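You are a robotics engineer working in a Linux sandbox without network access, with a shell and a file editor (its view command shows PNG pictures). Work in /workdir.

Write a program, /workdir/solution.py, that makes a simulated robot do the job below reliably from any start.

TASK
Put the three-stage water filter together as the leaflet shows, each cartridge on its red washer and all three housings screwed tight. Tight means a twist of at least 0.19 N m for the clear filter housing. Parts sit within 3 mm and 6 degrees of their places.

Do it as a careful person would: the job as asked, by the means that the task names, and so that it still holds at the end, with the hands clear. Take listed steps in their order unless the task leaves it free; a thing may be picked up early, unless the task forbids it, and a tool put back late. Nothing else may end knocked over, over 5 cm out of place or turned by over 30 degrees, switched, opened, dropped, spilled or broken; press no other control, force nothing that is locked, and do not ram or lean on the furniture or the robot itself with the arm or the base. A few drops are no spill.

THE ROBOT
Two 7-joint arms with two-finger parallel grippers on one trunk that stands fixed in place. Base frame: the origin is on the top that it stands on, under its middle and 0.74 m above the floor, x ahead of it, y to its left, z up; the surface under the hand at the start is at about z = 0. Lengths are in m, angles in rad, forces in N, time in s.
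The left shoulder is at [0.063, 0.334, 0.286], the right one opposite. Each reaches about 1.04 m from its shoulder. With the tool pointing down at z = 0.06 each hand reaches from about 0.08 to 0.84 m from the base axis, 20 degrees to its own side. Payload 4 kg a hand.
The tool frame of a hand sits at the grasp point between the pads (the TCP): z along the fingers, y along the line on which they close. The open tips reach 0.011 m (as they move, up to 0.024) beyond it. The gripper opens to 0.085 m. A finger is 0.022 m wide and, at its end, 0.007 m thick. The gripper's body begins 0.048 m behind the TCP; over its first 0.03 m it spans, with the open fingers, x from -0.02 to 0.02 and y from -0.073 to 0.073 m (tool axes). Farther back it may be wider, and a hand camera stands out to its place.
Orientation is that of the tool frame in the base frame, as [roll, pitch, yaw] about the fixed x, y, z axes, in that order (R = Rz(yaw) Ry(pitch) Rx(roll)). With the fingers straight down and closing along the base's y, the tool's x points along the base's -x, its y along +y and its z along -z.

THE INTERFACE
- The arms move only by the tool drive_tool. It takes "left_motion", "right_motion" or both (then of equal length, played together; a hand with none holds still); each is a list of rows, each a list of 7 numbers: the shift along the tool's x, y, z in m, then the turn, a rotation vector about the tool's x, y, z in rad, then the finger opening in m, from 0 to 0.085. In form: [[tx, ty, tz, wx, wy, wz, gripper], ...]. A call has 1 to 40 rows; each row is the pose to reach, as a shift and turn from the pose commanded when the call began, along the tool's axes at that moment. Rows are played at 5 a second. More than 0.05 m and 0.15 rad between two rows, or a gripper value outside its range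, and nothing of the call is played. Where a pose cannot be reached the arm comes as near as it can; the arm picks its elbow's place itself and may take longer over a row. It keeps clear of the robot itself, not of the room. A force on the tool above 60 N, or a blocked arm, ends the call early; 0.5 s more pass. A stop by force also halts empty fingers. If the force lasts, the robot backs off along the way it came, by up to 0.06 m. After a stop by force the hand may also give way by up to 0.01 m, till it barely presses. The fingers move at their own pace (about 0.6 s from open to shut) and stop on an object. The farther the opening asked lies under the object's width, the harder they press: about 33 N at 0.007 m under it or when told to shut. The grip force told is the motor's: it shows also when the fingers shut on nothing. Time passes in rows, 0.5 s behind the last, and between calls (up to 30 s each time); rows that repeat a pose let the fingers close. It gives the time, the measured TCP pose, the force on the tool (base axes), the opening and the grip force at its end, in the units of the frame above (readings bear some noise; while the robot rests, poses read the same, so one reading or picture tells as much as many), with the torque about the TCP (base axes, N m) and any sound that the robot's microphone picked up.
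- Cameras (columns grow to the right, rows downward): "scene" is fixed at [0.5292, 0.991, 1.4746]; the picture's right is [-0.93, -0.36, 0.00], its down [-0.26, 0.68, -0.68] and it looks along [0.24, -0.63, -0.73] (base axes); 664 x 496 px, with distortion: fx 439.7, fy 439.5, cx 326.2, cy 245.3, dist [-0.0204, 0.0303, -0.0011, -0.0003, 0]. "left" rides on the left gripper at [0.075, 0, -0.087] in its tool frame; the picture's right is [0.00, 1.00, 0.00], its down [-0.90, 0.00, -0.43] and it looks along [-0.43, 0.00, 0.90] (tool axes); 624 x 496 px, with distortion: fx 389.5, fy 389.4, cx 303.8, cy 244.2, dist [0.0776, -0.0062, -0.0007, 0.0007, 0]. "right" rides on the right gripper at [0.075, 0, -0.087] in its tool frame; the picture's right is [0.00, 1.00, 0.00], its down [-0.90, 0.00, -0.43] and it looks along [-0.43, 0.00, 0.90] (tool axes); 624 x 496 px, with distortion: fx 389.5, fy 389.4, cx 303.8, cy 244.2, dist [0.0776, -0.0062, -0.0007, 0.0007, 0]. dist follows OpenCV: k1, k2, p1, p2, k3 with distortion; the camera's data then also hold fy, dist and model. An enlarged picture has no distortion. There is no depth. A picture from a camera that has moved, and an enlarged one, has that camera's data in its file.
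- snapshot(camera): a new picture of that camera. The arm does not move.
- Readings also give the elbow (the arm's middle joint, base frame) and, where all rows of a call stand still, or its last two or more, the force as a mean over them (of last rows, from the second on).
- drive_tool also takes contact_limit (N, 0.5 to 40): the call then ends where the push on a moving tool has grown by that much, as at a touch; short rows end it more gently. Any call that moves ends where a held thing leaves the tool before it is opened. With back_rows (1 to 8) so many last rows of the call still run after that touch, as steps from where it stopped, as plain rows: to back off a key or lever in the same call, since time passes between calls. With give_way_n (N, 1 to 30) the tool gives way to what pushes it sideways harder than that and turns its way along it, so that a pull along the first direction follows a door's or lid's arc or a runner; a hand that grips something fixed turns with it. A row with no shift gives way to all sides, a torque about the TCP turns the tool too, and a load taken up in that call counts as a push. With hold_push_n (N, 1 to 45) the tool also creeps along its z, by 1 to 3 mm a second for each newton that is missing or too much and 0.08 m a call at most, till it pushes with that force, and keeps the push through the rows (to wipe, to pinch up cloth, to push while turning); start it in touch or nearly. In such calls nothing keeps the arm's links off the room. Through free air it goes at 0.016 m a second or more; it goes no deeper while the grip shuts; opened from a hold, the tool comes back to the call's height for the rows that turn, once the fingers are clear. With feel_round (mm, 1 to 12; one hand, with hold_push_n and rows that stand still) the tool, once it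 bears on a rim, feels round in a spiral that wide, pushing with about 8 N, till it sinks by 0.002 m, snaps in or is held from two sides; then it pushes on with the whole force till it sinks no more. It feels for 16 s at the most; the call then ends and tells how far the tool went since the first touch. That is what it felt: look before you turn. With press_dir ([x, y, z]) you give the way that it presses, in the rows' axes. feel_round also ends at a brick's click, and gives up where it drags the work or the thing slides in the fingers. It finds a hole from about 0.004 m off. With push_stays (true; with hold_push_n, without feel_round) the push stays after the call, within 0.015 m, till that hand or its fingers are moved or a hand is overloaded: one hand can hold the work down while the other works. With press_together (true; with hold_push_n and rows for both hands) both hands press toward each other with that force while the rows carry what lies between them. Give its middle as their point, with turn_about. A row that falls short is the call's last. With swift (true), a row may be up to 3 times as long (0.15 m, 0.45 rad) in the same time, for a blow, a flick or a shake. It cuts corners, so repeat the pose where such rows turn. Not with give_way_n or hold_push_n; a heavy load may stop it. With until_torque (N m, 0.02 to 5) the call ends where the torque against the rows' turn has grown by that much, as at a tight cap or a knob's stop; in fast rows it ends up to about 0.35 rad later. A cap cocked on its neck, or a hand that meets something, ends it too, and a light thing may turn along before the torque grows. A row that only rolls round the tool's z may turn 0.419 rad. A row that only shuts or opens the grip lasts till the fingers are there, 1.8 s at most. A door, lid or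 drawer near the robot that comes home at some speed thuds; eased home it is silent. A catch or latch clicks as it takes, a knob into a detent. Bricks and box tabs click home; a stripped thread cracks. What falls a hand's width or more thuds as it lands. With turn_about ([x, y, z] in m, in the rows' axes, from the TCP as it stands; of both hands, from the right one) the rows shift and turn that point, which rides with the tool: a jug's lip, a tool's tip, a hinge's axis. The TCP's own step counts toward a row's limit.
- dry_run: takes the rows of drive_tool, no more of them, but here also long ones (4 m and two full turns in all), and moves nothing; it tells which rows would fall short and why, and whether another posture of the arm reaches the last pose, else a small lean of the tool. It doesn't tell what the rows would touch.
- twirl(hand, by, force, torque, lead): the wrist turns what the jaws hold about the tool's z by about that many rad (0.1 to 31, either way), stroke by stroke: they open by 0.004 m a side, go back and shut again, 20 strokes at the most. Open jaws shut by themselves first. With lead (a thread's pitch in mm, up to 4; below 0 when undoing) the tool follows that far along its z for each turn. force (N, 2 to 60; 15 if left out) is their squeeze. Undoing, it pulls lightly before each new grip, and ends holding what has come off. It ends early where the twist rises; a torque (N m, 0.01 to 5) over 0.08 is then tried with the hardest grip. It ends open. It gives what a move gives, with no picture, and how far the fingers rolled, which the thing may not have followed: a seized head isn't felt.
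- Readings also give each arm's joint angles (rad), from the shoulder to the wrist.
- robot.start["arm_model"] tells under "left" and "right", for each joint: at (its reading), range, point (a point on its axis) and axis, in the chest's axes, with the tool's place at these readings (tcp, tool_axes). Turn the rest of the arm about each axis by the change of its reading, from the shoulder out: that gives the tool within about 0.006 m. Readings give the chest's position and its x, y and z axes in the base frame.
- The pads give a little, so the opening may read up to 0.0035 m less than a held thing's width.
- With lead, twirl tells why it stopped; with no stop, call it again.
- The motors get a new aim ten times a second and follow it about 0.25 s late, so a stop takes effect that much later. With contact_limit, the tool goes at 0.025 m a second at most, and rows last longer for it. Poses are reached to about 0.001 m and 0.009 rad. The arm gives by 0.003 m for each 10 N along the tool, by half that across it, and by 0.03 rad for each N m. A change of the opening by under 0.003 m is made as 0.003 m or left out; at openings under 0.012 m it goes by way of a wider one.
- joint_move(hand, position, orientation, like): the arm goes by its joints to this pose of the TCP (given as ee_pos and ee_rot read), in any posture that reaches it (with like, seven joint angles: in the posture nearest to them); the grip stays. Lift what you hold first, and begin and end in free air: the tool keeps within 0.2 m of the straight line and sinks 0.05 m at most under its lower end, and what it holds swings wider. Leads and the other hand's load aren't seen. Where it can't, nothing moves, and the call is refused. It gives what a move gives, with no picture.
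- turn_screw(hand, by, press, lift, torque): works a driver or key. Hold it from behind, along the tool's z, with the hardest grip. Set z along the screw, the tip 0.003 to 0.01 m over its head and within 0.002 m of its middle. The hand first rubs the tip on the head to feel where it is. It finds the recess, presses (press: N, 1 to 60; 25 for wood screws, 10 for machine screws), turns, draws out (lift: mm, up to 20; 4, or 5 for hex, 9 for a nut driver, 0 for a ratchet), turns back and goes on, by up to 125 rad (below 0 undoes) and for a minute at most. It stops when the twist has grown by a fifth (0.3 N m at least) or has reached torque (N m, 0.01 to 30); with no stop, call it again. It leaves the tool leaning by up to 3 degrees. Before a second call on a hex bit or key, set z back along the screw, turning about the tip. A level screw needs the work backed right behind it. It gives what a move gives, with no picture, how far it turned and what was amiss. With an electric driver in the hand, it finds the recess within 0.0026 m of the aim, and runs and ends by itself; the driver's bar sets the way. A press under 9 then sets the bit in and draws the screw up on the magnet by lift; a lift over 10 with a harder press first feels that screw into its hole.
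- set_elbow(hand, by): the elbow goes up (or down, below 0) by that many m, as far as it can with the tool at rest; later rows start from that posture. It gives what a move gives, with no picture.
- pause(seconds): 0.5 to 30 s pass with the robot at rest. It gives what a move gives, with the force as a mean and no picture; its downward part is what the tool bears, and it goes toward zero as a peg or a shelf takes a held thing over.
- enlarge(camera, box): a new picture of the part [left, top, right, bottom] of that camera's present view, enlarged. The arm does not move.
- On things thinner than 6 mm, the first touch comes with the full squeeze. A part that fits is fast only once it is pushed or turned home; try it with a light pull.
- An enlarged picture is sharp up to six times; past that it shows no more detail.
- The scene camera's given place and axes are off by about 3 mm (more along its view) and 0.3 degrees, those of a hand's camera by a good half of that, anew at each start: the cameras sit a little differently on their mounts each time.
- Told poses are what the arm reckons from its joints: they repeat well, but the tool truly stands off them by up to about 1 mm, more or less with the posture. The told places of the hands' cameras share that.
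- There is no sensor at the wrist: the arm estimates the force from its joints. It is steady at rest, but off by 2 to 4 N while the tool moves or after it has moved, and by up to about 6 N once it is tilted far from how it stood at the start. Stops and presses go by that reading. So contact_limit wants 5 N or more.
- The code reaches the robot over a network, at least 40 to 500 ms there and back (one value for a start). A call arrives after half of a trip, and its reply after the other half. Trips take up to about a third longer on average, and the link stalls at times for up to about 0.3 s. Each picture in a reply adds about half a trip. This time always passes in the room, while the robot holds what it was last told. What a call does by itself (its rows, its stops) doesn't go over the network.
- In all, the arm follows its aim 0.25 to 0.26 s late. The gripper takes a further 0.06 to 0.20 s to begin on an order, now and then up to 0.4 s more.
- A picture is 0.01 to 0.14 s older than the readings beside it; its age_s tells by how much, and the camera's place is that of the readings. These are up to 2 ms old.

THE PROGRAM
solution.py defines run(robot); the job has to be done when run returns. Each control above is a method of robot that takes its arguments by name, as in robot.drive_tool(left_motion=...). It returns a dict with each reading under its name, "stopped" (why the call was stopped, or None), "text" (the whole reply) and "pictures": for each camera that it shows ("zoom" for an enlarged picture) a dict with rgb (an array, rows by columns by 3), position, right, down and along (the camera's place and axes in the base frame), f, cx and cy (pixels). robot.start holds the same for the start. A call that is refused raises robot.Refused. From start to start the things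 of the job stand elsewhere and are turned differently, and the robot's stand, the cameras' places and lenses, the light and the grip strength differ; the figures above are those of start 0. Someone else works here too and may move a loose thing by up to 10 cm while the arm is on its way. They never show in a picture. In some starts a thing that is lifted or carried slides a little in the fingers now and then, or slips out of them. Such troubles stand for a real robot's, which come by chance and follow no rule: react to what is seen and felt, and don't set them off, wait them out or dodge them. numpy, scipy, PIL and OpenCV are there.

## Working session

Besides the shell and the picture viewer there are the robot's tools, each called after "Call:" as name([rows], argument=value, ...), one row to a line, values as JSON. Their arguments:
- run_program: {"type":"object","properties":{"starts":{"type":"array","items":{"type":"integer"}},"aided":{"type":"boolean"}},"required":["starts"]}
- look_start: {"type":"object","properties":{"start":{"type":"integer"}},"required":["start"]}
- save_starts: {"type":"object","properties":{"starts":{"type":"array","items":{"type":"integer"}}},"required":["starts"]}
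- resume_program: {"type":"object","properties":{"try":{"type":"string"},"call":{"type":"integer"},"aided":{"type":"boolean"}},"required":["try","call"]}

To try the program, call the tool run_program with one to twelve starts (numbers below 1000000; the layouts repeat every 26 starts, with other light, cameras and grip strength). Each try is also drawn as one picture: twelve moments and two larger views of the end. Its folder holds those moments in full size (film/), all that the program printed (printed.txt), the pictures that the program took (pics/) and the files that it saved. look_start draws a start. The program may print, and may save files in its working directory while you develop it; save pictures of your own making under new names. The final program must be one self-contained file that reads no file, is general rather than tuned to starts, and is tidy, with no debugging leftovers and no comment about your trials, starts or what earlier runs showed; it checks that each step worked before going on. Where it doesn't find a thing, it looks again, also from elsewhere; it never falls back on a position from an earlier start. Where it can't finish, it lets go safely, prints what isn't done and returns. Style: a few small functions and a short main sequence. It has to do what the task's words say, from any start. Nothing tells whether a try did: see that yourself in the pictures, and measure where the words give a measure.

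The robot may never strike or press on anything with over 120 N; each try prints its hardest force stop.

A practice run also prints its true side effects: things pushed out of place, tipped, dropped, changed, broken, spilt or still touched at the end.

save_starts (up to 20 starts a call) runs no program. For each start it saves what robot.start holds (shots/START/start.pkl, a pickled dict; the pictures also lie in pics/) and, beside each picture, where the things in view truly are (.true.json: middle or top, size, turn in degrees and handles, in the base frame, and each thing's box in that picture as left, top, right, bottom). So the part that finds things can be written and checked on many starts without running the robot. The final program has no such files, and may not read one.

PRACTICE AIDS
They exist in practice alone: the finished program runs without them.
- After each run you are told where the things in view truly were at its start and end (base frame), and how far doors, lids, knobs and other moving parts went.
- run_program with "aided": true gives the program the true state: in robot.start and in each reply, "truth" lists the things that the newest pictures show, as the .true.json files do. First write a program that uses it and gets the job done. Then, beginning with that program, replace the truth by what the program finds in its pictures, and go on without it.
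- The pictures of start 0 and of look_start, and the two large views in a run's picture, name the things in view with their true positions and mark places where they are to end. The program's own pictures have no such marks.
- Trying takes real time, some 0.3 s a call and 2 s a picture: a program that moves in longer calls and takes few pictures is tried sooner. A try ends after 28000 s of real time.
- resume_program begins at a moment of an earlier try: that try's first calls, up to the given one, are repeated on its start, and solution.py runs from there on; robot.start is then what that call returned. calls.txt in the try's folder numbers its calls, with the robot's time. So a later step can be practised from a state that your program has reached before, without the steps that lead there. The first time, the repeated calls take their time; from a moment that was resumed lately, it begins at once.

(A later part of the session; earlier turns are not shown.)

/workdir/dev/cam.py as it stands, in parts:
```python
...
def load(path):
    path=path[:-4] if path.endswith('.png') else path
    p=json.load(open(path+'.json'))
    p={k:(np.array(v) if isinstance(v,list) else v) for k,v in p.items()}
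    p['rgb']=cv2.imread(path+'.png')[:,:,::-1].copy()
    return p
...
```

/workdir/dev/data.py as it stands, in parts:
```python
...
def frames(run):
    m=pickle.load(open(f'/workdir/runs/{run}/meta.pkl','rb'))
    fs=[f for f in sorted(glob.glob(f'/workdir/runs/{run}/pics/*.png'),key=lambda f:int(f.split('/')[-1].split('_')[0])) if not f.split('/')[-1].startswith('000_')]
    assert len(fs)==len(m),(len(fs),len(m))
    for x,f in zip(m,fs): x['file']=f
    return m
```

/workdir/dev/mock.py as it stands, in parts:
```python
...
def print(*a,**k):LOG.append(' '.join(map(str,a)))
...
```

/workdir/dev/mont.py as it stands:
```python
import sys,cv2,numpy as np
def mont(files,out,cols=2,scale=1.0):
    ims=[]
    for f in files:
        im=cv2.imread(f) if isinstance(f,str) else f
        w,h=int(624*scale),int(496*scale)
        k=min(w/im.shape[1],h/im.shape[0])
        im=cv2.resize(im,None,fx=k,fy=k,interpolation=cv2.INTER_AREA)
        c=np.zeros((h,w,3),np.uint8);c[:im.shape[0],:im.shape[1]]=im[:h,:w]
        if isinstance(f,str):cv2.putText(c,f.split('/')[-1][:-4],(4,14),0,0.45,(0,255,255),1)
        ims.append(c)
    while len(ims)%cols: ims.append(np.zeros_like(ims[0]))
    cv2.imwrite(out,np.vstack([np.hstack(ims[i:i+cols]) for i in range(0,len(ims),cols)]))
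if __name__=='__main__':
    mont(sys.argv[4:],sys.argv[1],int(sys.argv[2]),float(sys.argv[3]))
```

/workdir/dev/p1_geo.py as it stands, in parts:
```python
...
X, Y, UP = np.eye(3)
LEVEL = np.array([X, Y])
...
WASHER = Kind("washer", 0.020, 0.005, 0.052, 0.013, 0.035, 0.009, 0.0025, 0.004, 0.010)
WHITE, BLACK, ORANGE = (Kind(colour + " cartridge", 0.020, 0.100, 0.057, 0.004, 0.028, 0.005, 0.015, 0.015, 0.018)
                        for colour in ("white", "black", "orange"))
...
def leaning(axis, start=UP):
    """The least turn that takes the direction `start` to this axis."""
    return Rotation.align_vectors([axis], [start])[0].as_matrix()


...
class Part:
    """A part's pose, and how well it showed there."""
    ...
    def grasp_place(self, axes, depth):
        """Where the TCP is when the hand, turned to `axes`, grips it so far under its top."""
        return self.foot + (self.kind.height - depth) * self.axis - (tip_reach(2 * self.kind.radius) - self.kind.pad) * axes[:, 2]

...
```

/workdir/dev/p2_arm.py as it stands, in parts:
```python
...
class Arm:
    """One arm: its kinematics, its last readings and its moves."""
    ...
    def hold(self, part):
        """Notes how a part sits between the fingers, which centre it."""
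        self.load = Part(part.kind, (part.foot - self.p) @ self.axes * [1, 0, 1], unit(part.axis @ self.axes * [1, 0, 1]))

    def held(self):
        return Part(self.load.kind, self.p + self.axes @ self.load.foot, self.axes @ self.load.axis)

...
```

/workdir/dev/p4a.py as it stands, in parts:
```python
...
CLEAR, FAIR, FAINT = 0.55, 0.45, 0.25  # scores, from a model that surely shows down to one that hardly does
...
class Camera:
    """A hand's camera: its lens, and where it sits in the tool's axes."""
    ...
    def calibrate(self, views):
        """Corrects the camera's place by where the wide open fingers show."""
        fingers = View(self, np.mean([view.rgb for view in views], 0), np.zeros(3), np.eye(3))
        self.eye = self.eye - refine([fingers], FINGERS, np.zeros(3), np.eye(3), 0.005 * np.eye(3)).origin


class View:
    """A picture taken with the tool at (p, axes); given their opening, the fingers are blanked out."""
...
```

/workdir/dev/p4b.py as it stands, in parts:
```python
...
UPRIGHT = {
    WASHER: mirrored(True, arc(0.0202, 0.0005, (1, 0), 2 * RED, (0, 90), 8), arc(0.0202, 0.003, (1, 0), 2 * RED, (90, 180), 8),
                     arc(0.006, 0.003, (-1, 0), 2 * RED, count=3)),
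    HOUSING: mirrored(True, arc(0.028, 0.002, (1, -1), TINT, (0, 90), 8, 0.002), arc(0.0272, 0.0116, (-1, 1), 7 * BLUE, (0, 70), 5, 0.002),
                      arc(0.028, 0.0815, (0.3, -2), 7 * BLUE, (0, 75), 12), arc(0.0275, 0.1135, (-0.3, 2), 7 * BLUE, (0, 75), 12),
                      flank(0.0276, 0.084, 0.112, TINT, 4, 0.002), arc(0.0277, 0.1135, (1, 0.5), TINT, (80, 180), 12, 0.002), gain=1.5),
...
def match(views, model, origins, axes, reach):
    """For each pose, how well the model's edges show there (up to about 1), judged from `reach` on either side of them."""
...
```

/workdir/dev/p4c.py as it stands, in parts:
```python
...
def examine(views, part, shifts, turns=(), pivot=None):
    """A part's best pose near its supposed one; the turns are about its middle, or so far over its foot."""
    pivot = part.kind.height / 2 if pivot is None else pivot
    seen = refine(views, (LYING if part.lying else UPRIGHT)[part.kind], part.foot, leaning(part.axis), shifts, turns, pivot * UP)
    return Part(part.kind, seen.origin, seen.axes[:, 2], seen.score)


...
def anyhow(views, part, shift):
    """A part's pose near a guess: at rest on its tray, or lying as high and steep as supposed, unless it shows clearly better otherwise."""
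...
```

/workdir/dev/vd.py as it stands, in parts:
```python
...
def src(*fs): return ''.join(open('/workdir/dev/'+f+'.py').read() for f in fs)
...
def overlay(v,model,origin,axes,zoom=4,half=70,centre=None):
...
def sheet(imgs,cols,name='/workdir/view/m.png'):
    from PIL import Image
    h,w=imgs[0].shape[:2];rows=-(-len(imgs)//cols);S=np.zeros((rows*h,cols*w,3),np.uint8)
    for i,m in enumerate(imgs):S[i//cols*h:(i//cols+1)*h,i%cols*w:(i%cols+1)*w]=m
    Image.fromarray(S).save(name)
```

View /tmp/m1.png

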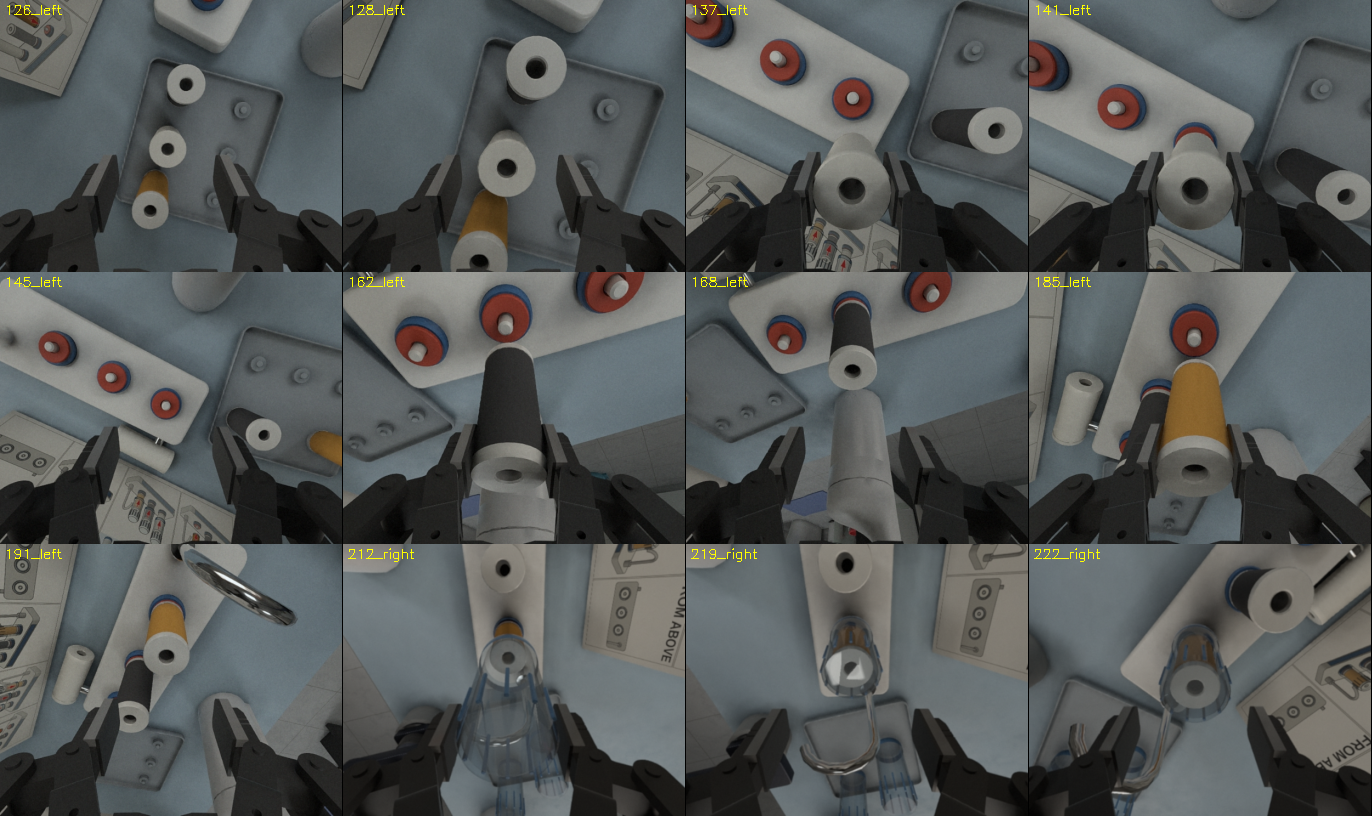

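```bash
cd /workdir/runs/036_start125/pics; python3 /workdir/dev/mont.py /tmp/m1.png 2 1.1 128_left.png 137_left.png 141_left.png 145_left.png; cat 137_left.json; echo; cat 141_left.json; echo; cat 145_left.json; cd /workdir/dev
```

```text
{"position": [0.2673, 0.3301, 0.2854], "right": [-0.2568, 0.9665, -0.0015], "down": [0.9616, 0.2556, 0.0999], "along": [0.0969, 0.0243, -0.995], "f": 389.5, "cx": 303.8, "cy": 244.2, "fy": 389.4, "dist": [0.0776, -0.0062, -0.0007, 0.0007, 0], "model": "radial", "age_s": 0.123}
{"position": [0.2092, 0.3144, 0.2682], "right": [-0.2576, 0.9663, 0.0022], "down": [0.9552, 0.2542, 0.1512], "along": [0.1456, 0.0411, -0.9885], "f": 389.5, "cx": 303.8, "cy": 244.2, "fy": 389.4, "dist": [0.0776, -0.0062, -0.0007, 0.0007, 0], "model": "radial", "age_s": 0.112}
{"position": [0.209, 0.3152, 0.3582], "right": [-0.2576, 0.9663, 0.0017], "down": [0.955, 0.2543, 0.1527], "along": [0.1471, 0.041, -0.9882], "f": 389.5, "cx": 303.8, "cy": 244.2, "fy": 389.4, "dist": [0.0776, -0.0062, -0.0007, 0.0007, 0], "model": "radial", "age_s": 0.101}# notes (dev only)
```

View /tmp/m1.png

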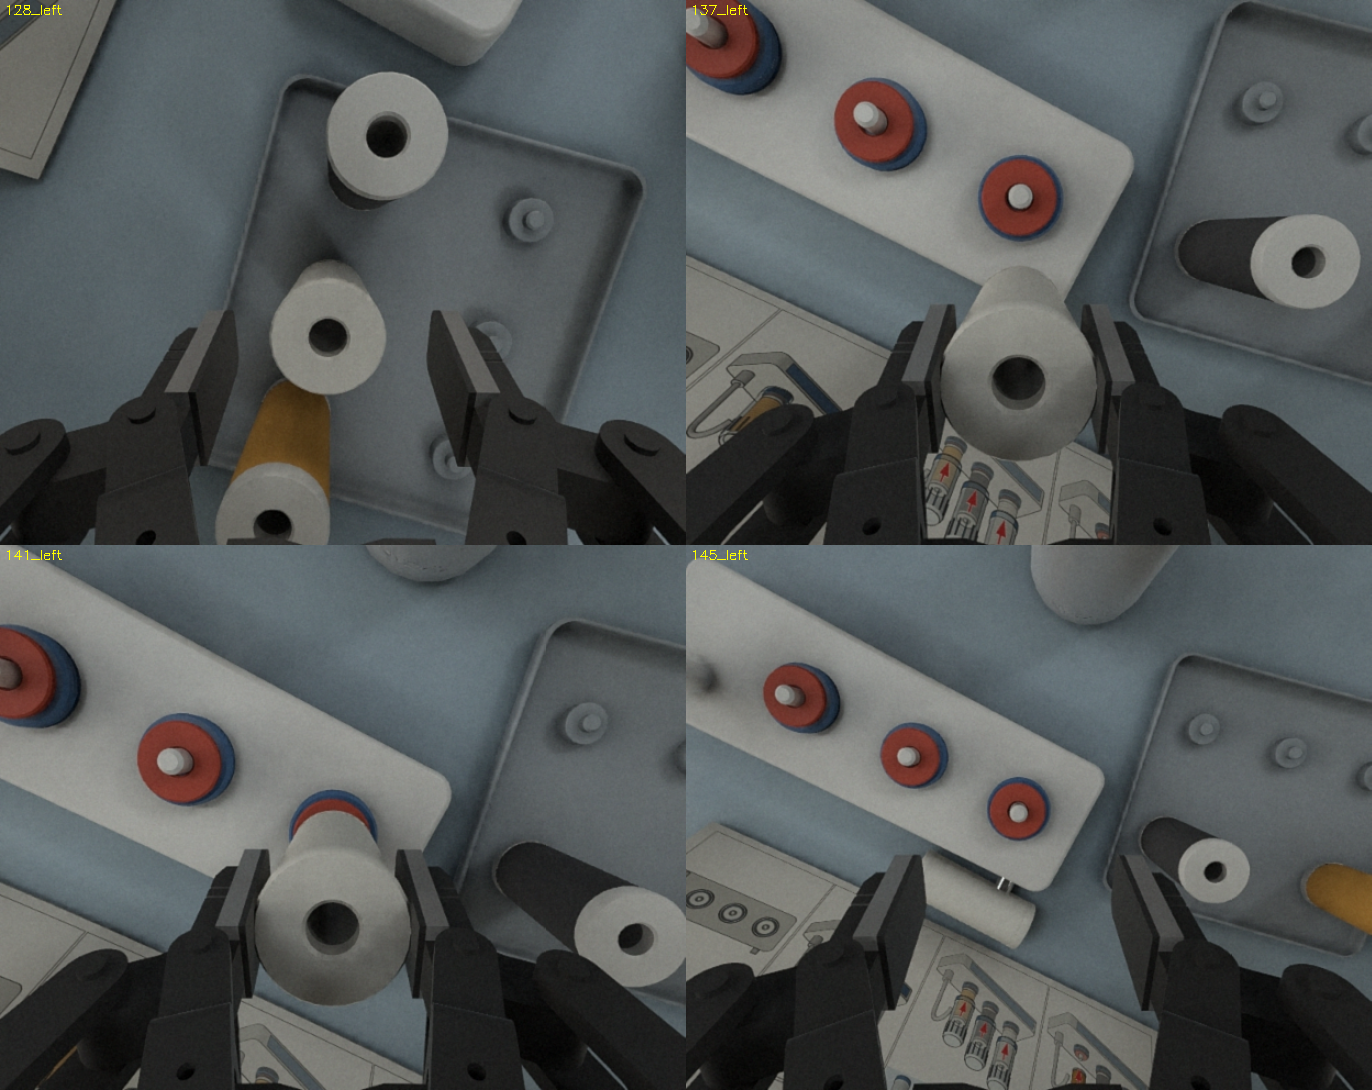

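```bash
cd /workdir/dev; cat log.py; echo ------; cat a3.py; echo -----; cat a2.py; echo ----; cat lg.sh; cat ed.py
```

```text
# ======== dev shim: logs only
import pickle, traceback
np.set_printoptions(precision=1, suppress=True, linewidth=200)
META, CLOCK, TAG, TRUTH, FORCE = [], [0], ["start"], [None], {}
LOGF = open("log.txt", "w")
def log(*a): print(f"{CLOCK[0]:.0f}", *[round(float(x), 2) if isinstance(x, float) else x for x in a], flush=True, file=LOGF)
_note = Arm.note
def note(self, reply):
    CLOCK[0] = reply["time"]; FORCE[self.side] = np.array(reply[self.side + "_force"])
    if reply["stopped"] and not any(w in reply["stopped"] for w in ("contact", "torque", "twist", "changed by as much", "it sank")): log("STOPPED", reply["stopped"][:90])
    return _note(self, reply)
Arm.note = note
def look(self):
    r = self.robot.snapshot(camera=self.side); picture = r["pictures"][self.side]; TRUTH[0] = r.get("truth")
    self.camera = self.camera or Camera(picture, self.p, self.axes)
    META.append(dict(tag=TAG[-1], side=self.side, p=self.p, axes=self.axes, width=self.width, truth=r.get("truth"), q=self.q, t=CLOCK[0]))
    view = View(self.camera, picture["rgb"], self.p, self.axes, self.width)
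    return view
Arm.look = look
def true_of(part, truth=None):
    name = {"w": "washer" if part.kind is WASHER else "white", "b": "black", "o": "orange", "h": "filter housing", "s": "base"}[part.kind.name[0]]
    c = [t for t in truth or TRUTH[0] or [] if name in t["name"] and (part.kind not in SIDES or "cartridge" in t["name"])]
    if not c: return "-"
    if part.kind is SOCKET:
        t = c[0]; return min((part.foot - placed([*t["centre"][:2], np.radians(t["yaw"])], np.array([x, 0, .04])) for x in SOCKETS), key=np.linalg.norm) * 1e3
    t = min(c, key=lambda t: np.linalg.norm(t["centre"] - part.middle))
    return f"{(part.middle - t['centre']) * 1e3}" + (f" tilt {t['tilt']} vs {np.degrees(np.arccos(min(part.axis[2], 1))):.1f}" if t["tilt"] > 1.5 or part.axis[2] < .9996 else "")
def tagged(name, tag):
    f = globals()[name]
    def g(*a, **k):
        TAG.append(tag(*a))
        try: return f(*a, **k)
        except Trouble as e:
            if not hasattr(e, "told"): e.told = log("TROUBLE in", TAG[-1], e)
            raise
        finally: TAG.pop()
    globals()[name] = g
def after(name, report):
    f = globals()[name]
    def g(*a, **k):
        r = f(*a, **k); report(r, *a); return r
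    globals()[name] = g
def told_survey(r, views, bench):
    T = [t for m in META[-len(views):] for t in m["truth"] or []]
    log("bench", len(views), bench.base * [1e3, 1e3, 57.3], *[f"\n      {p.kind.name} {p.foot * 1e3} {p.score:.2f} err {true_of(p, T)}" for p in bench.loose if len(META) > len(views) or p.score < .55])
after("read_bench", told_survey)
after("anyhow", lambda r, *a: TAG[-1][0] == "pick" and log("  see", r.kind.name, f"{r.score:.2f}", r.at_rest, true_of(r)))
after("examine", lambda r, *a: TAG[-1][0] in ("peek", "check", "screw", "put") and log("  ", TAG[-1][0], r.kind.name, f"{r.score:.2f}", "moved", (r.foot - a[1].foot) * 1e3, "err", true_of(r)))
after("lower", lambda r, arm, p: log("  lower short", round(r * 1e3, 1), FORCE[arm.side]))
after("plan_fit", lambda r, *a: log("==", r.part.kind.name, r.arm.side, "lying" * bool(r.part.lying), "to", r.target.foot * 1e3, "tilt", round(np.degrees(np.arccos(min(1, -r.put.axes[2, 2])))), f"cost {r.pick.cost:.1f} {r.put.cost:.1f}"))
TW, BENCH, LOW, STATES = [], [None], {}, []
after("plan_strokes", lambda r, *a: log("  strokes", r[0].side, round(np.degrees(r[1])), "tilt", round(np.degrees(np.arccos(min(1, -r[2].axes[2, 2]))))))
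_spin = Arm.spin
def spin(self, angle, lead, **k):
    r = _spin(self, angle, lead, **k)
    if angle > 0: TW.append(("!" if r else "") + ("/" if angle > .06 else "o" if self.opening > .06 else "") + f"{self.twist * 100:.0f}")
    return r
Arm.spin = spin
def screwed(r, arms, bench, stage):
    log("  screwed", round(bench.turned[stage], 2), *TW); TW.clear()
after("screw", screwed)
_swing = Arm.swing
def swing(self, q, halvings=2):
    q0 = self.q; r = _swing(self, q, halvings)
    if halvings == 1: log("HALVED")
    if r: log("SWING", r[:80], self.side, q0.round(3).tolist(), q.round(3).tolist(), self.other.q.round(3).tolist(), self.width)
    elif np.abs(self.q - q).max() > .3: log("SWING OFF", self.side, (self.q - q) * 57.3)
    return r
Arm.swing = swing
_note2 = Arm.note
def note(self, reply):
    r = _note2(self, reply); b = BENCH[0]
    if "heard" in reply["text"].lower() or "sound" in reply["text"].lower():
        log("  SOUND", [l for l in reply["text"].splitlines() if "sound" in l.lower() or "heard" in l.lower()][0][:100])
    if b is not None and b.homes:
        L = self.link_points(self.q)[0]; g = [s(L).min() - LINK_RADIUS for s in b.furniture()[3:] + b.limits()]
        H = self.p + hand_points(self.width) @ self.axes.T; g += [s(H).min() for s in b.limits()]
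        k = (self.side, str(TAG[-1]), int(np.argmin(g)))
        if min(g) < min(LOW.get(k, [1])[0], .004): LOW[k] = (min(g), round(CLOCK[0]), self.q.round(2).tolist())
    return r
Arm.note = note
_read = read_bench
def read_bench(views, bench):
    BENCH[0] = bench; STATES.append((len(META), len(views), pickle.dumps({k: [(p.kind.name, p.foot, p.axis) for p in v] if k in ("loose", "homes") else len(v) if k == "fitted" else v for k, v in vars(bench).items() if k != "bumps"})))
    try: return _read(views, bench)
    except Trouble as e: log("  MISSING", len(views), e); raise
tagged("survey", lambda *a: "survey")
tagged("approach", lambda bench, plan: ("pick", plan.part.kind.name))
tagged("deliver", lambda bench, plan, stage: ("peek", plan.part.kind.name, stage))
tagged("put", lambda arm, part, target: ("put", part.kind.name))
_drive = Arm.drive
def drive(self, rows, **k):
    p = self.p; r = _drive(self, rows, **k)
    if "feel_round" in k: log("  FEEL", (self.p - p) * 1e3, bool(r))
    return r
Arm.drive = drive
tagged("fit", lambda arms, bench, kind, stage: ("check", kind.name, stage))
tagged("screw", lambda arms, bench, stage: ("screw", stage))
_run = run
def run(robot):
    try: _run(robot)
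    except Exception: log(traceback.format_exc()[-900:])
    log("LOW", {k: (round(v[0] * 1e3), *v[1:]) for k, v in LOW.items()})
    pickle.dump(META, open("meta.pkl", "wb")); pickle.dump(STATES, open("states.pkl", "wb"))
------
from a2 import *
import json
F=data.frames('035_start116');f0=[f for f in F if f['side']=='left'][0];p0=cam.load(f0['file'])
M=np.array([p0['right'],p0['down'],p0['along']])@f0['axes'];E0=(np.array(p0['position'])-f0['p'])@f0['axes']
ref=[f for f in NEAR if f['run']=='035_start116' and f['side']=='left'][0]
def V(n,w):
    file=f'/workdir/runs/030_start116/pics/{n}_left.png';p=cam.load(file)
    u,_,vt=np.linalg.svd(np.linalg.inv(np.array([p['right'],p['down'],p['along']]))@M);ax=u@vt
    return view(dict(file=file,p=np.array(p['position'])-ax@E0,axes=ax,width=w,eye=ref['eye'],matrix=ref['matrix']))
seat=Part(HOUSING,np.array([.372,-.043,.049]));ims=[]
def show(n,v,s):print(n,'tcp',(v.p*1e3).round(1),'z',v.axes[:,2].round(3),'| foot',(s.foot*1e3).round(1),'axis',s.axis.round(3),round(s.score,2),'in hand',(((s.foot+.122*s.axis)-v.p)@v.axes*1e3).round(1));ims.append(overlay(v,UPRIGHT[HOUSING],s.foot,leaning(s.axis),2,150))
v=V(283,.056);s=examine([v],Part(HOUSING,v.p-.12*UP),.012*np.eye(3),.1*LEVEL);show(283,v,s)
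vs=[]
for n in(315,317):
    vs.append(V(n,.074));s=anyhow(vs,seat,.01);show(n,vs[-1],s)
    print('   cart',(examine(vs,Part(BLACK,np.array([.372,-.043,.057])),.006*LEVEL).foot*1e3).round(1))
for n in(324,327,332):
    v=V(n,.056);s=examine([v],Part(HOUSING,v.p-.105*UP),.012*np.eye(3),.15*LEVEL);show(n,v,s)
    c=examine([v],Part(BLACK,np.array([.372,-.043,.057])),.008*LEVEL);print('   cart',(c.foot*1e3).round(1),round(c.score,2))
sheet(ims,3,'/tmp/m.png')
-----
from vd import *
exec(src('p1_geo','p2_arm','p3a_bench','p3b_plan','p4a','p4b','p4c'));G=globals()
NEAR=pickle.load(open('near.pkl','rb'))
def view(f):
    p=cam.load(f['file']);c=Camera(p,f['p'],f['axes']);c.eye,c.matrix=f['eye'],f['matrix'];return View(c,p['rgb'],f['p'],f['axes'],f['width'])
KN={'housing':(HOUSING,'filter housing'),'white cartridge':(WHITE,'white'),'black cartridge':(BLACK,'black'),'orange cartridge':(ORANGE,'orange')}
def picks(name):
    kind,key=KN[name]
    for f in NEAR:
        if f['tag'][0]=='pick' and f['tag'][1]==name:
            T=[t for t in tru(f,key)]
            if not T:continue
            t=min(T,key=lambda t:np.linalg.norm((t['centre']-f['p'])[:2]))
            if t['tilt']<1 and abs(t['centre'][2]-kind.height/2-kind.rest)<.002:
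                part=Part(kind,np.array([*t['centre'][:2],kind.rest]));eye=f['p']+f['axes']@f['eye']
                yield f,part,np.linalg.norm((eye-part.foot)[:2]),np.degrees(np.arccos(unit(eye-part.middle)[2]))
if __name__=='__main__':
  for name in KN:
    R=[];rng=np.random.default_rng(0)
    for f,part,off,ang in picks(name):
        if ang>14 and rng.random()>.3:continue
        v=view(f);g=replace(part,foot=part.foot+[*rng.normal(0,.001,2),0]);a=anyhow([v],g,.01);b=at_rest([v],part.kind,g.foot,.005)
        R.append((ang,a.score,a.at_rest,np.linalg.norm(a.middle-part.middle)*1e3,b.score,np.linalg.norm(b.middle-part.middle)*1e3))
    R=np.array(R);print(name)
    for lo,hi in((0,5),(5,8),(8,11),(11,14),(14,20),(20,60)):
        r=R[(R[:,0]>=lo)&(R[:,0]<hi)]
        if len(r):print(f'  {lo}-{hi} n={len(r)} score min {r[:,1].min():.2f} med {np.median(r[:,1]):.2f} rest {r[:,2].mean():.2f} err max {r[:,3].max():.1f} | plain min {r[:,4].min():.2f} err max {r[:,5].max():.1f}')
----
#!/bin/bash
# lg.sh run : the unusual lines of a dev log
grep -v '^[ .]*$' $(ls /workdir/runs/$1/log.txt /workdir/runs/$1/printed.txt 2>/dev/null | head -1) | grep -v '^      .*err \[[ -]*[0-3]\.[0-9]* *-\?[0-3]\.[0-9 ]* *-\?0\.[5 ]*\] *$' | cut -c1-150 | grep -v "lower short -\?[0-9]\.[0-9]\|True \[\|  check \|screw [a-z]\|peek .* 0\.[3-9].*err \[[ -]*[0-2]\.[0-9]* *-\?[0-2]\.[0-9 ]* *-\?[0-2]\.[0-9 ]*\]$\|== .* to .*\(49\|57\|52\)\. \]\|strokes\|Trying\|on purpose\|SOUND heard: thud\|HALVED\|screwed\| bench \|LOW {}"
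def sub(f,a,b):
    s=open(f).read(); assert s.count(a)==1,(f,a,s.count(a)); open(f,'w').write(s.replace(a,b))
def swap(f,start,end,text):
    """replaces from `start` up to (not including) `end`"""
    s=open(f).read(); assert s.count(start)==1,(f,start,s.count(start)); i=s.index(start); j=s.index(end,i+1) if end else len(s)
    open(f,'w').write(s[:i]+text+s[j:])
```

```bash
cd /workdir/dev; cat vd.py; cat data.py; cat cam.py | head -40
```

```text
# vision test helpers
import sys,glob,pickle,types,time
sys.path.insert(0,'/workdir/dev')
import data,cam,mont
import numpy as np
np.set_printoptions(precision=2,suppress=True,linewidth=200)
RUNS=['019_start%d'%i for i in(1,3,4,6,7,8,9,10,11,13,15,16)]+['018_start%d'%i for i in(2,5,12,35)]+['017_start14']
def tru(f,name): return [t for t in f['truth'] if name in t['name']]
def src(*fs): return ''.join(open('/workdir/dev/'+f+'.py').read() for f in fs)
def views_of(r,G,cal=True):
    F=data.frames(r);C={}
    for f in F:
        p=cam.load(f['file'])
        if f['side'] not in C: C[f['side']]=G['Camera'](p,f['p'],f['axes'])
        f['view']=G['View'](C[f['side']],p['rgb'],f['p'],f['axes'],f['width'])
    if cal:
        for s,c in C.items(): c.calibrate([f['view'] for f in F[:8] if f['side']==s])
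    return F
def first_survey(F):
    n=[f['tag']!='survey' for f in F].index(True);return F[:n]
def overlay(v,model,origin,axes,zoom=4,half=70,centre=None):
    import cv2
    img=cv2.remap(v.rgb,*v.camera.maps,cv2.INTER_LINEAR)
    fr=axes
    if model.round:
        ac=np.cross(axes[:,2],v.eye-origin);ac/=np.linalg.norm(ac);fr=np.stack([np.cross(ac,axes[:,2]),ac,axes[:,2]],1)
    P=v.pixels(origin+model.probes[:,:3]@fr.T);Q=v.pixels(origin+(model.probes[:,:3]+0.001*model.probes[:,3:6])@fr.T)
    c=P.mean(0) if centre is None else v.pixels(centre)
    M=np.array([[zoom,0,zoom*(half-c[0])],[0,zoom,zoom*(half-c[1])]],float)
    out=cv2.warpAffine(img,M,(2*half*zoom,2*half*zoom),flags=cv2.INTER_CUBIC)
    for p,q in zip(P,Q):
        a=M@[*p,1];b=M@[*q,1];cv2.circle(out,tuple(np.int32(a.round())),2,(0,255,0),-1);cv2.line(out,tuple(np.int32(a.round())),tuple(np.int32(b.round())),(255,255,0),1)
    return out
def sheet(imgs,cols,name='/workdir/view/m.png'):
    from PIL import Image
    h,w=imgs[0].shape[:2];rows=-(-len(imgs)//cols);S=np.zeros((rows*h,cols*w,3),np.uint8)
    for i,m in enumerate(imgs):S[i//cols*h:(i//cols+1)*h,i%cols*w:(i%cols+1)*w]=m
    Image.fromarray(S).save(name)
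import pickle,glob,sys,numpy as np
sys.path.insert(0,'/workdir/dev')
import cam
def frames(run):
    m=pickle.load(open(f'/workdir/runs/{run}/meta.pkl','rb'))
    fs=[f for f in sorted(glob.glob(f'/workdir/runs/{run}/pics/*.png'),key=lambda f:int(f.split('/')[-1].split('_')[0])) if not f.split('/')[-1].startswith('000_')]
    assert len(fs)==len(m),(len(fs),len(m))
    for x,f in zip(m,fs): x['file']=f
    return m
import numpy as np, cv2, json
np.set_printoptions(precision=4,suppress=True,linewidth=200)
def load(path):
    path=path[:-4] if path.endswith('.png') else path
    p=json.load(open(path+'.json'))
    p={k:(np.array(v) if isinstance(v,list) else v) for k,v in p.items()}
    p['rgb']=cv2.imread(path+'.png')[:,:,::-1].copy()
    return p
def KD(p):
    return np.array([[p['f'],0,p['cx']],[0,p.get('fy',p['f']),p['cy']],[0,0,1]]),np.array(p.get('dist',np.zeros(5)),float)
def Rc(p): return np.array([p['right'],p['down'],p['along']])
def ray(p,uv):
    K,D=KD(p);n=cv2.undistortPoints(np.array(uv,float).reshape(-1,1,2),K,D).reshape(-1,2)
    d=np.c_[n,np.ones(len(n))]@Rc(p);return d/np.linalg.norm(d,axis=1)[:,None]
def onz(p,uv,z):
    d=ray(p,uv);return p['position']+d*((z-p['position'][2])/d[:,2])[:,None]
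def proj(p,X):
    K,D=KD(p);c=(np.array(X,float).reshape(-1,3)-p['position'])@Rc(p).T
    return cv2.projectPoints(c,np.zeros(3),np.zeros(3),K,D)[0].reshape(-1,2)
def tri(obs):
    A=np.zeros((3,3));b=np.zeros(3)
    for p,uv in obs:
        d=ray(p,uv)[0];M=np.eye(3)-np.outer(d,d);A+=M;b+=M@p['position']
    X=np.linalg.solve(A,b)
    return X,[np.round(proj(p,X)[0]-uv,1) for p,uv in obs]
```

```bash
cd /workdir/dev; cat > rp.py <<'EOF'
# replay of an unaided run's pictures
from vd import *
exec(src('p1_geo','p2_arm','p3a_bench','p3b_plan','p4a','p4b','p4c'));G=globals()
F0=data.frames('035_start116')
def mount(side):
    f0=[f for f in F0 if f['side']==side][0];p0=cam.load(f0['file'])
    return np.array([p0['right'],p0['down'],p0['along']])@f0['axes'],(np.array(p0['position'])-f0['p'])@f0['axes']
class Run:
    def __init__(s,run):
        s.run=run;s.cams={}
        s.files=sorted(glob.glob(f'/workdir/runs/{run}/pics/*.png'),key=lambda f:int(f.split('/')[-1].split('_')[0]))
        s.files=[f for f in s.files if '/000_' not in f]
        for side in('left','right'):
            fs=[f for f in s.files if side in f.split('/')[-1]][:4];p,ax,pic=s.pose(fs[0],side)
            s.cams[side]=Camera(pic,p,ax);s.cams[side].calibrate([s.view(f) for f in fs])
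    def pose(s,file,side):
        M,E=mount(side);p=cam.load(file)
        u,_,vt=np.linalg.svd(np.linalg.inv(np.array([p['right'],p['down'],p['along']]))@M);ax=u@vt
        return np.array(p['position'])-ax@E,ax,p
    def view(s,n,w=.085):
        file=n if isinstance(n,str) else glob.glob(f'/workdir/runs/{s.run}/pics/{n:03d}_*.png')[0]
        side='left' if 'left' in file.split('/')[-1] else 'right';p,ax,pic=s.pose(file,side)
        return View(s.cams[side],pic['rgb'],p,ax,w)
EOF
cat > b1.py <<'EOF'
from rp import *
R=Run('036_start125');ims=[]
def show(n,v,s):
    print(n,'tcp',(v.p*1e3).round(1),'z',v.axes[:,2].round(3),'| foot',(s.foot*1e3).round(1),'axis',s.axis.round(3),round(s.score,2),'top in hand',(((s.foot+.1*s.axis)-v.p)@v.axes*1e3).round(1), 'axis in hand',(s.axis@v.axes).round(3))
    ims.append(overlay(v,UPRIGHT[s.kind],s.foot,leaning(s.axis),2,110))
vs=[];part=Part(WHITE,np.array([.253,.519,.004]))
for n in(126,128):
    vs.append(R.view(n,.058));part=anyhow(vs,part,.005);show(n,vs[-1],part)
class A:pass
a=A();a.axes=vs[-1].axes;a.p=part.grasp_place(a.axes,.015);a.hold=lambda p:Arm.hold(a,p);a.held=lambda:Arm.held(a);a.hold(part)
for n in(137,141):
    v=R.view(n,.04);a.p,a.axes=v.p,v.axes;held=a.held();held.score=match([v],UPRIGHT[WHITE],held.foot[None],leaning(held.axis)[None],.0007)[0];show(n,v,held)
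    shifts, swing = [0.012 * UP, 0.004 * np.cross(a.axes[:, 1], UP)], [0.06 * a.axes[:, 1]]
    seen = examine([v], replace(held, foot=held.foot - 0.004 * UP), shifts, swing, -a.load.foot @ a.load.axis);show(n,v,seen)
    if seen.score>FAIR:a.hold(seen)
v=R.view(145,.058);w=examine([v],Part(WASHER,np.array([.253,.324,.052])),.006*LEVEL);print(w)
s=examine([v],Part(WHITE,w.foot+.005*UP),.006*LEVEL);show(145,v,s)
sheet(ims,3,'/tmp/m.png')
EOF
python3 b1.py
```

```text
126 tcp [255.5 522.6 217.4] z [ 0.09 -0.33 -0.94] | foot [255.3 520.1   4. ] axis [0. 0. 1.] 0.91 top in hand [-36.6   1.3 107.3] axis in hand [ 0.34 -0.01 -0.94]
128 tcp [253.  521.7 137.7] z [ 0.09 -0.33 -0.94] | foot [255.1 520.    4. ] axis [0. 0. 1.] 0.87 top in hand [-9.5 -1.7 32.4] axis in hand [ 0.34  0.01 -0.94]
137 tcp [306.6 338.9 177.8] z [-0.33 -0.09 -0.94] | foot [304.8 338.2  86. ] axis [-0.01 -0.    1.  ] 0.49 top in hand [ 5.2  0.  -6.8] axis in hand [ 0.34  0.   -0.94]
137 tcp [306.6 338.9 177.8] z [-0.33 -0.09 -0.94] | foot [301.6 337.4  79.7] axis [0.04 0.01 1.  ] 0.6 top in hand [ 1.1  0.  -1.4] axis in hand [ 0.29  0.   -0.96]
141 tcp [253.7 325.  162.9] z [-0.28 -0.07 -0.96] | foot [253.5 325.2  64.6] axis [-0. -0.  1.] 0.67 top in hand [ 1.1 -0.  -1.4] axis in hand [ 0.29 -0.   -0.96]
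141 tcp [253.7 325.  162.9] z [-0.28 -0.07 -0.96] | foot [252.9 325.   60.3] axis [0.02 0.   1.  ] 0.7 top in hand [-2.1 -0.   2.1] axis in hand [ 0.27 -0.   -0.96]
Part(kind=Kind(name='washer', radius=0.02, height=0.005, seat=0.052, rest=0.013, entry=0.035, snag=0.009, depth=0.0025, pad=0.004, play=0.01), foot=array([0.25, 0.32, 0.05]), axis=array([0., 0., 1.]), score=np.float64(0.7416308553595292))
145 tcp [253.7 325.8 252.9] z [-0.28 -0.07 -0.96] | foot [251.1 324.4  57. ] axis [0. 0. 1.] 0.26 top in hand [-24.9  -0.9  92.7] axis in hand [ 0.29  0.   -0.96]
```

View /tmp/m.png

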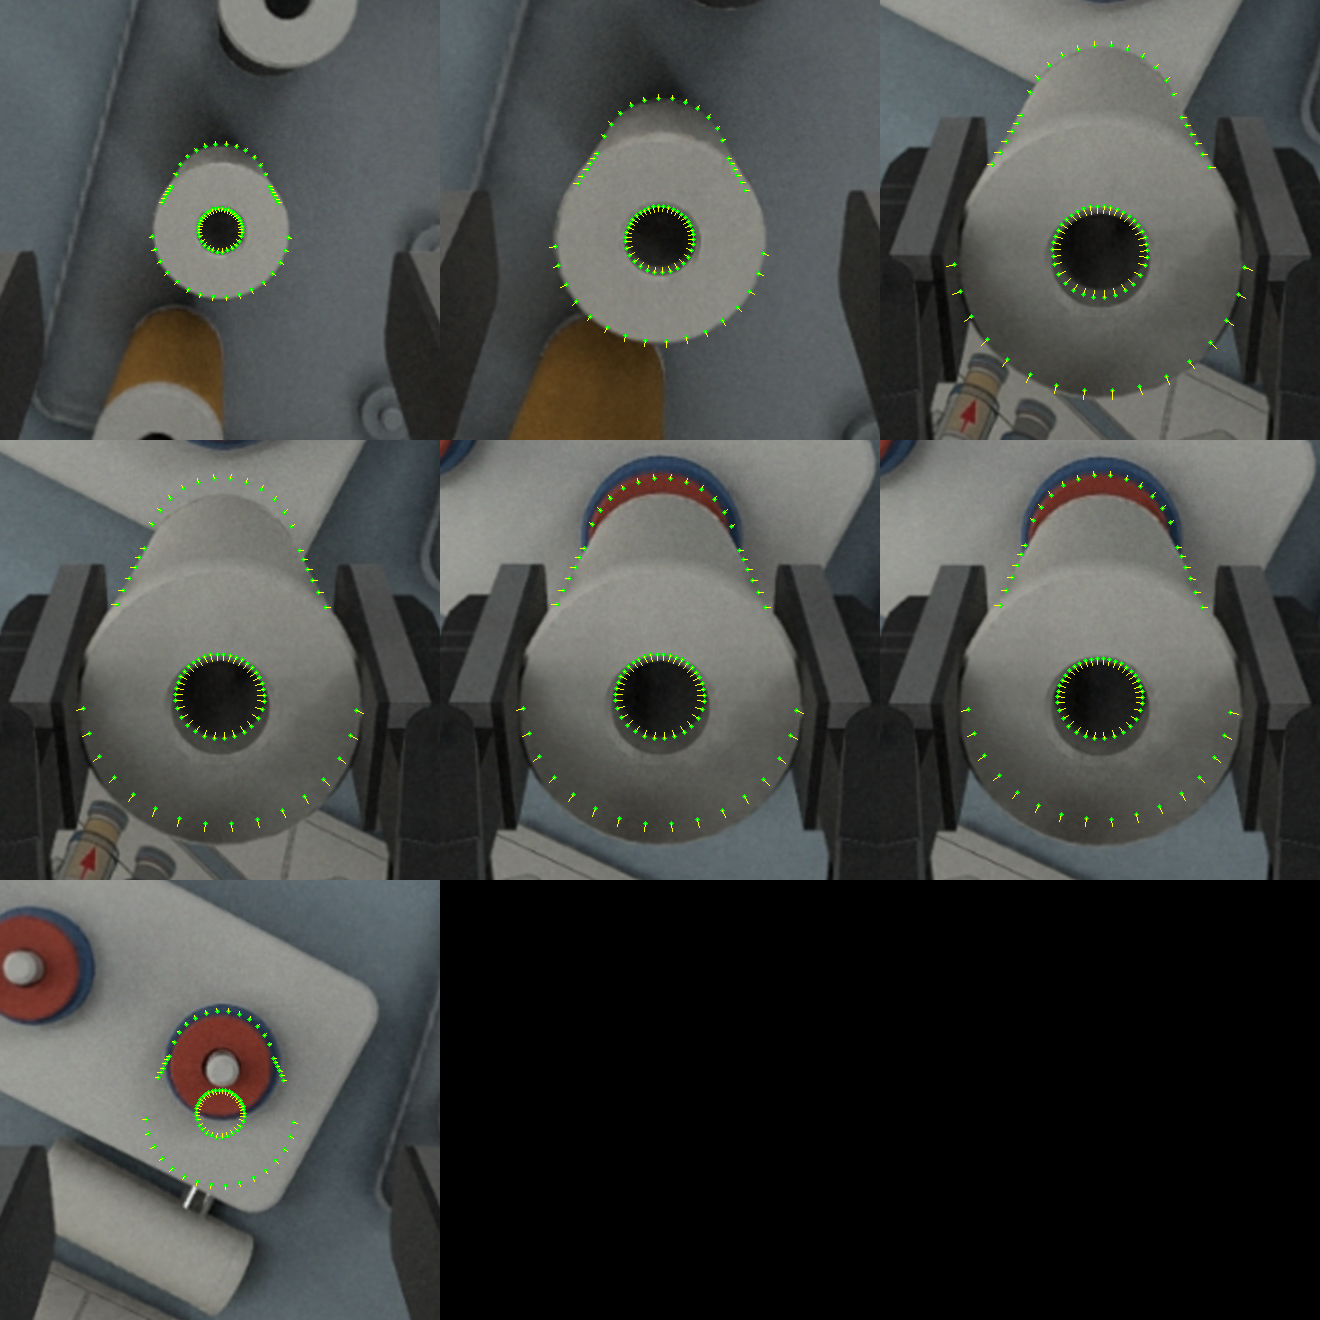

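```bash
cd /workdir/dev; python3 - <<'EOF'
import pickle,collections
N=pickle.load(open('near.pkl','rb'))
print(len(N),N[0].keys())
print(collections.Counter((f['tag'][0],f['tag'][1]) for f in N))
print(sorted(set(f['run'] for f in N)))
EOF
grep -l "near.pkl" *.py; cat a1.py; ls /workdir/runs | tr '\n' ' '; ls /workdir/runs/*/meta.pkl | wc -l
```

```text
1783 dict_keys(['tag', 'side', 'p', 'axes', 'width', 'truth', 'q', 'file', 'run', 'eye', 'matrix'])
Counter({('pick', 'housing'): 324, ('pick', 'washer'): 278, ('peek', 'washer'): 133, ('check', 'washer'): 132, ('peek', 'housing'): 130, ('pick', 'white cartridge'): 102, ('check', 'housing'): 97, ('pick', 'orange cartridge'): 82, ('pick', 'black cartridge'): 76, ('pick', 'cartridge'): 72, ('peek', 'white cartridge'): 48, ('peek', 'cartridge'): 36, ('check', 'cartridge'): 36, ('screw', 2): 36, ('screw', 1): 33, ('peek', 'orange cartridge'): 32, ('peek', 'black cartridge'): 31, ('screw', 0): 30, ('check', 'white cartridge'): 28, ('check', 'black cartridge'): 24, ('check', 'orange cartridge'): 23})
['019_start1', '019_start10', '019_start11', '019_start13', '019_start15', '019_start16', '019_start3', '019_start4', '019_start6', '019_start7', '019_start8', '019_start9', '020_start11', '020_start19', '021_start17', '021_start18', '021_start20', '021_start21', '023_start22', '023_start23', '023_start24', '023_start25', '024_start22', '024_start23', '024_start24', '024_start25', '026_start1', '026_start12', '026_start22', '026_start5', '027_start13', '027_start18', '027_start2', '027_start21', '027_start7', '027_start9', '029_start18', '029_start2', '029_start30', '029_start31', '029_start38', '035_start106', '035_start111', '035_start116']
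a1.py
a2.py
# housing at-rest fit vs. viewing angle, all pick frames; caches frames
from vd import *
exec(src('p1_geo','p2_arm','p3a_bench','p3b_plan','p4a','p4b','p4c'));G=globals()
out=[]
for r in sorted(x.split('/')[-2] for x in glob.glob('/workdir/runs/*/meta.pkl')):
    if r[:3]<'019':continue
    try:F=data.frames(r)
    except AssertionError:continue
    C={}
    for i,f in enumerate(F):
        if f['side'] not in C:
            C[f['side']]=Camera(cam.load(f['file']),f['p'],f['axes'])
            S=[g for g in F[i:i+4] if g['side']==f['side'] and g['width']>.083]
            if len(S)==4:C[f['side']].calibrate([View(C[f['side']],cam.load(g['file'])['rgb'],g['p'],g['axes'],g['width']) for g in S])
        t=f['tag']
        if t[0] in('pick','peek','check','screw') and f['truth']:
            f['camera']=C[f['side']];f['run']=r;out.append({k:v for k,v in f.items() if k!='camera'}|{'eye':C[f['side']].eye,'matrix':C[f['side']].matrix})
pickle.dump(out,open('near.pkl','wb'));print(len(out))
003_start7 004_start12 005_start12 006_start12 007_start12 008_start12 009_start12 010_start12 011_start7 012_start0 012_start5 013_start1 013_start10 013_start11 013_start12 013_start13 013_start2 013_start3 013_start4 013_start6 013_start7 013_start8 013_start9 014_start1 015_start1 016_start1 017_start14 017_start19 018_start0 018_start12 018_start19 018_start2 018_start35 018_start5 019_start1 019_start10 019_start11 019_start13 019_start15 019_start16 019_start3 019_start4 019_start6 019_start7 019_start8 019_start9 020_start11 020_start19 021_start17 021_start18 021_start20 021_start21 022_start17 023_start22 023_start23 023_start24 023_start25 024_start22 024_start23 024_start24 024_start25 025_start24 026_start1 026_start12 026_start22 026_start5 027_start13 027_start18 027_start2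 027_start21 027_start7 027_start9 028_start100 028_start101 028_start102 028_start103 028_start104 028_start105 029_start18 029_start2 029_start30 029_start31 029_start38 030_start106 030_start107 030_start108 030_start109 030_start110 030_start111 030_start112 030_start113 030_start114 030_start115 030_start116 030_start117 035_start106 035_start111 035_start116 036_start118 036_start119 036_start120 036_start121 036_start122 036_start123 036_start124 036_start125 036_start126 036_start127 036_start128 036_start129 55
```

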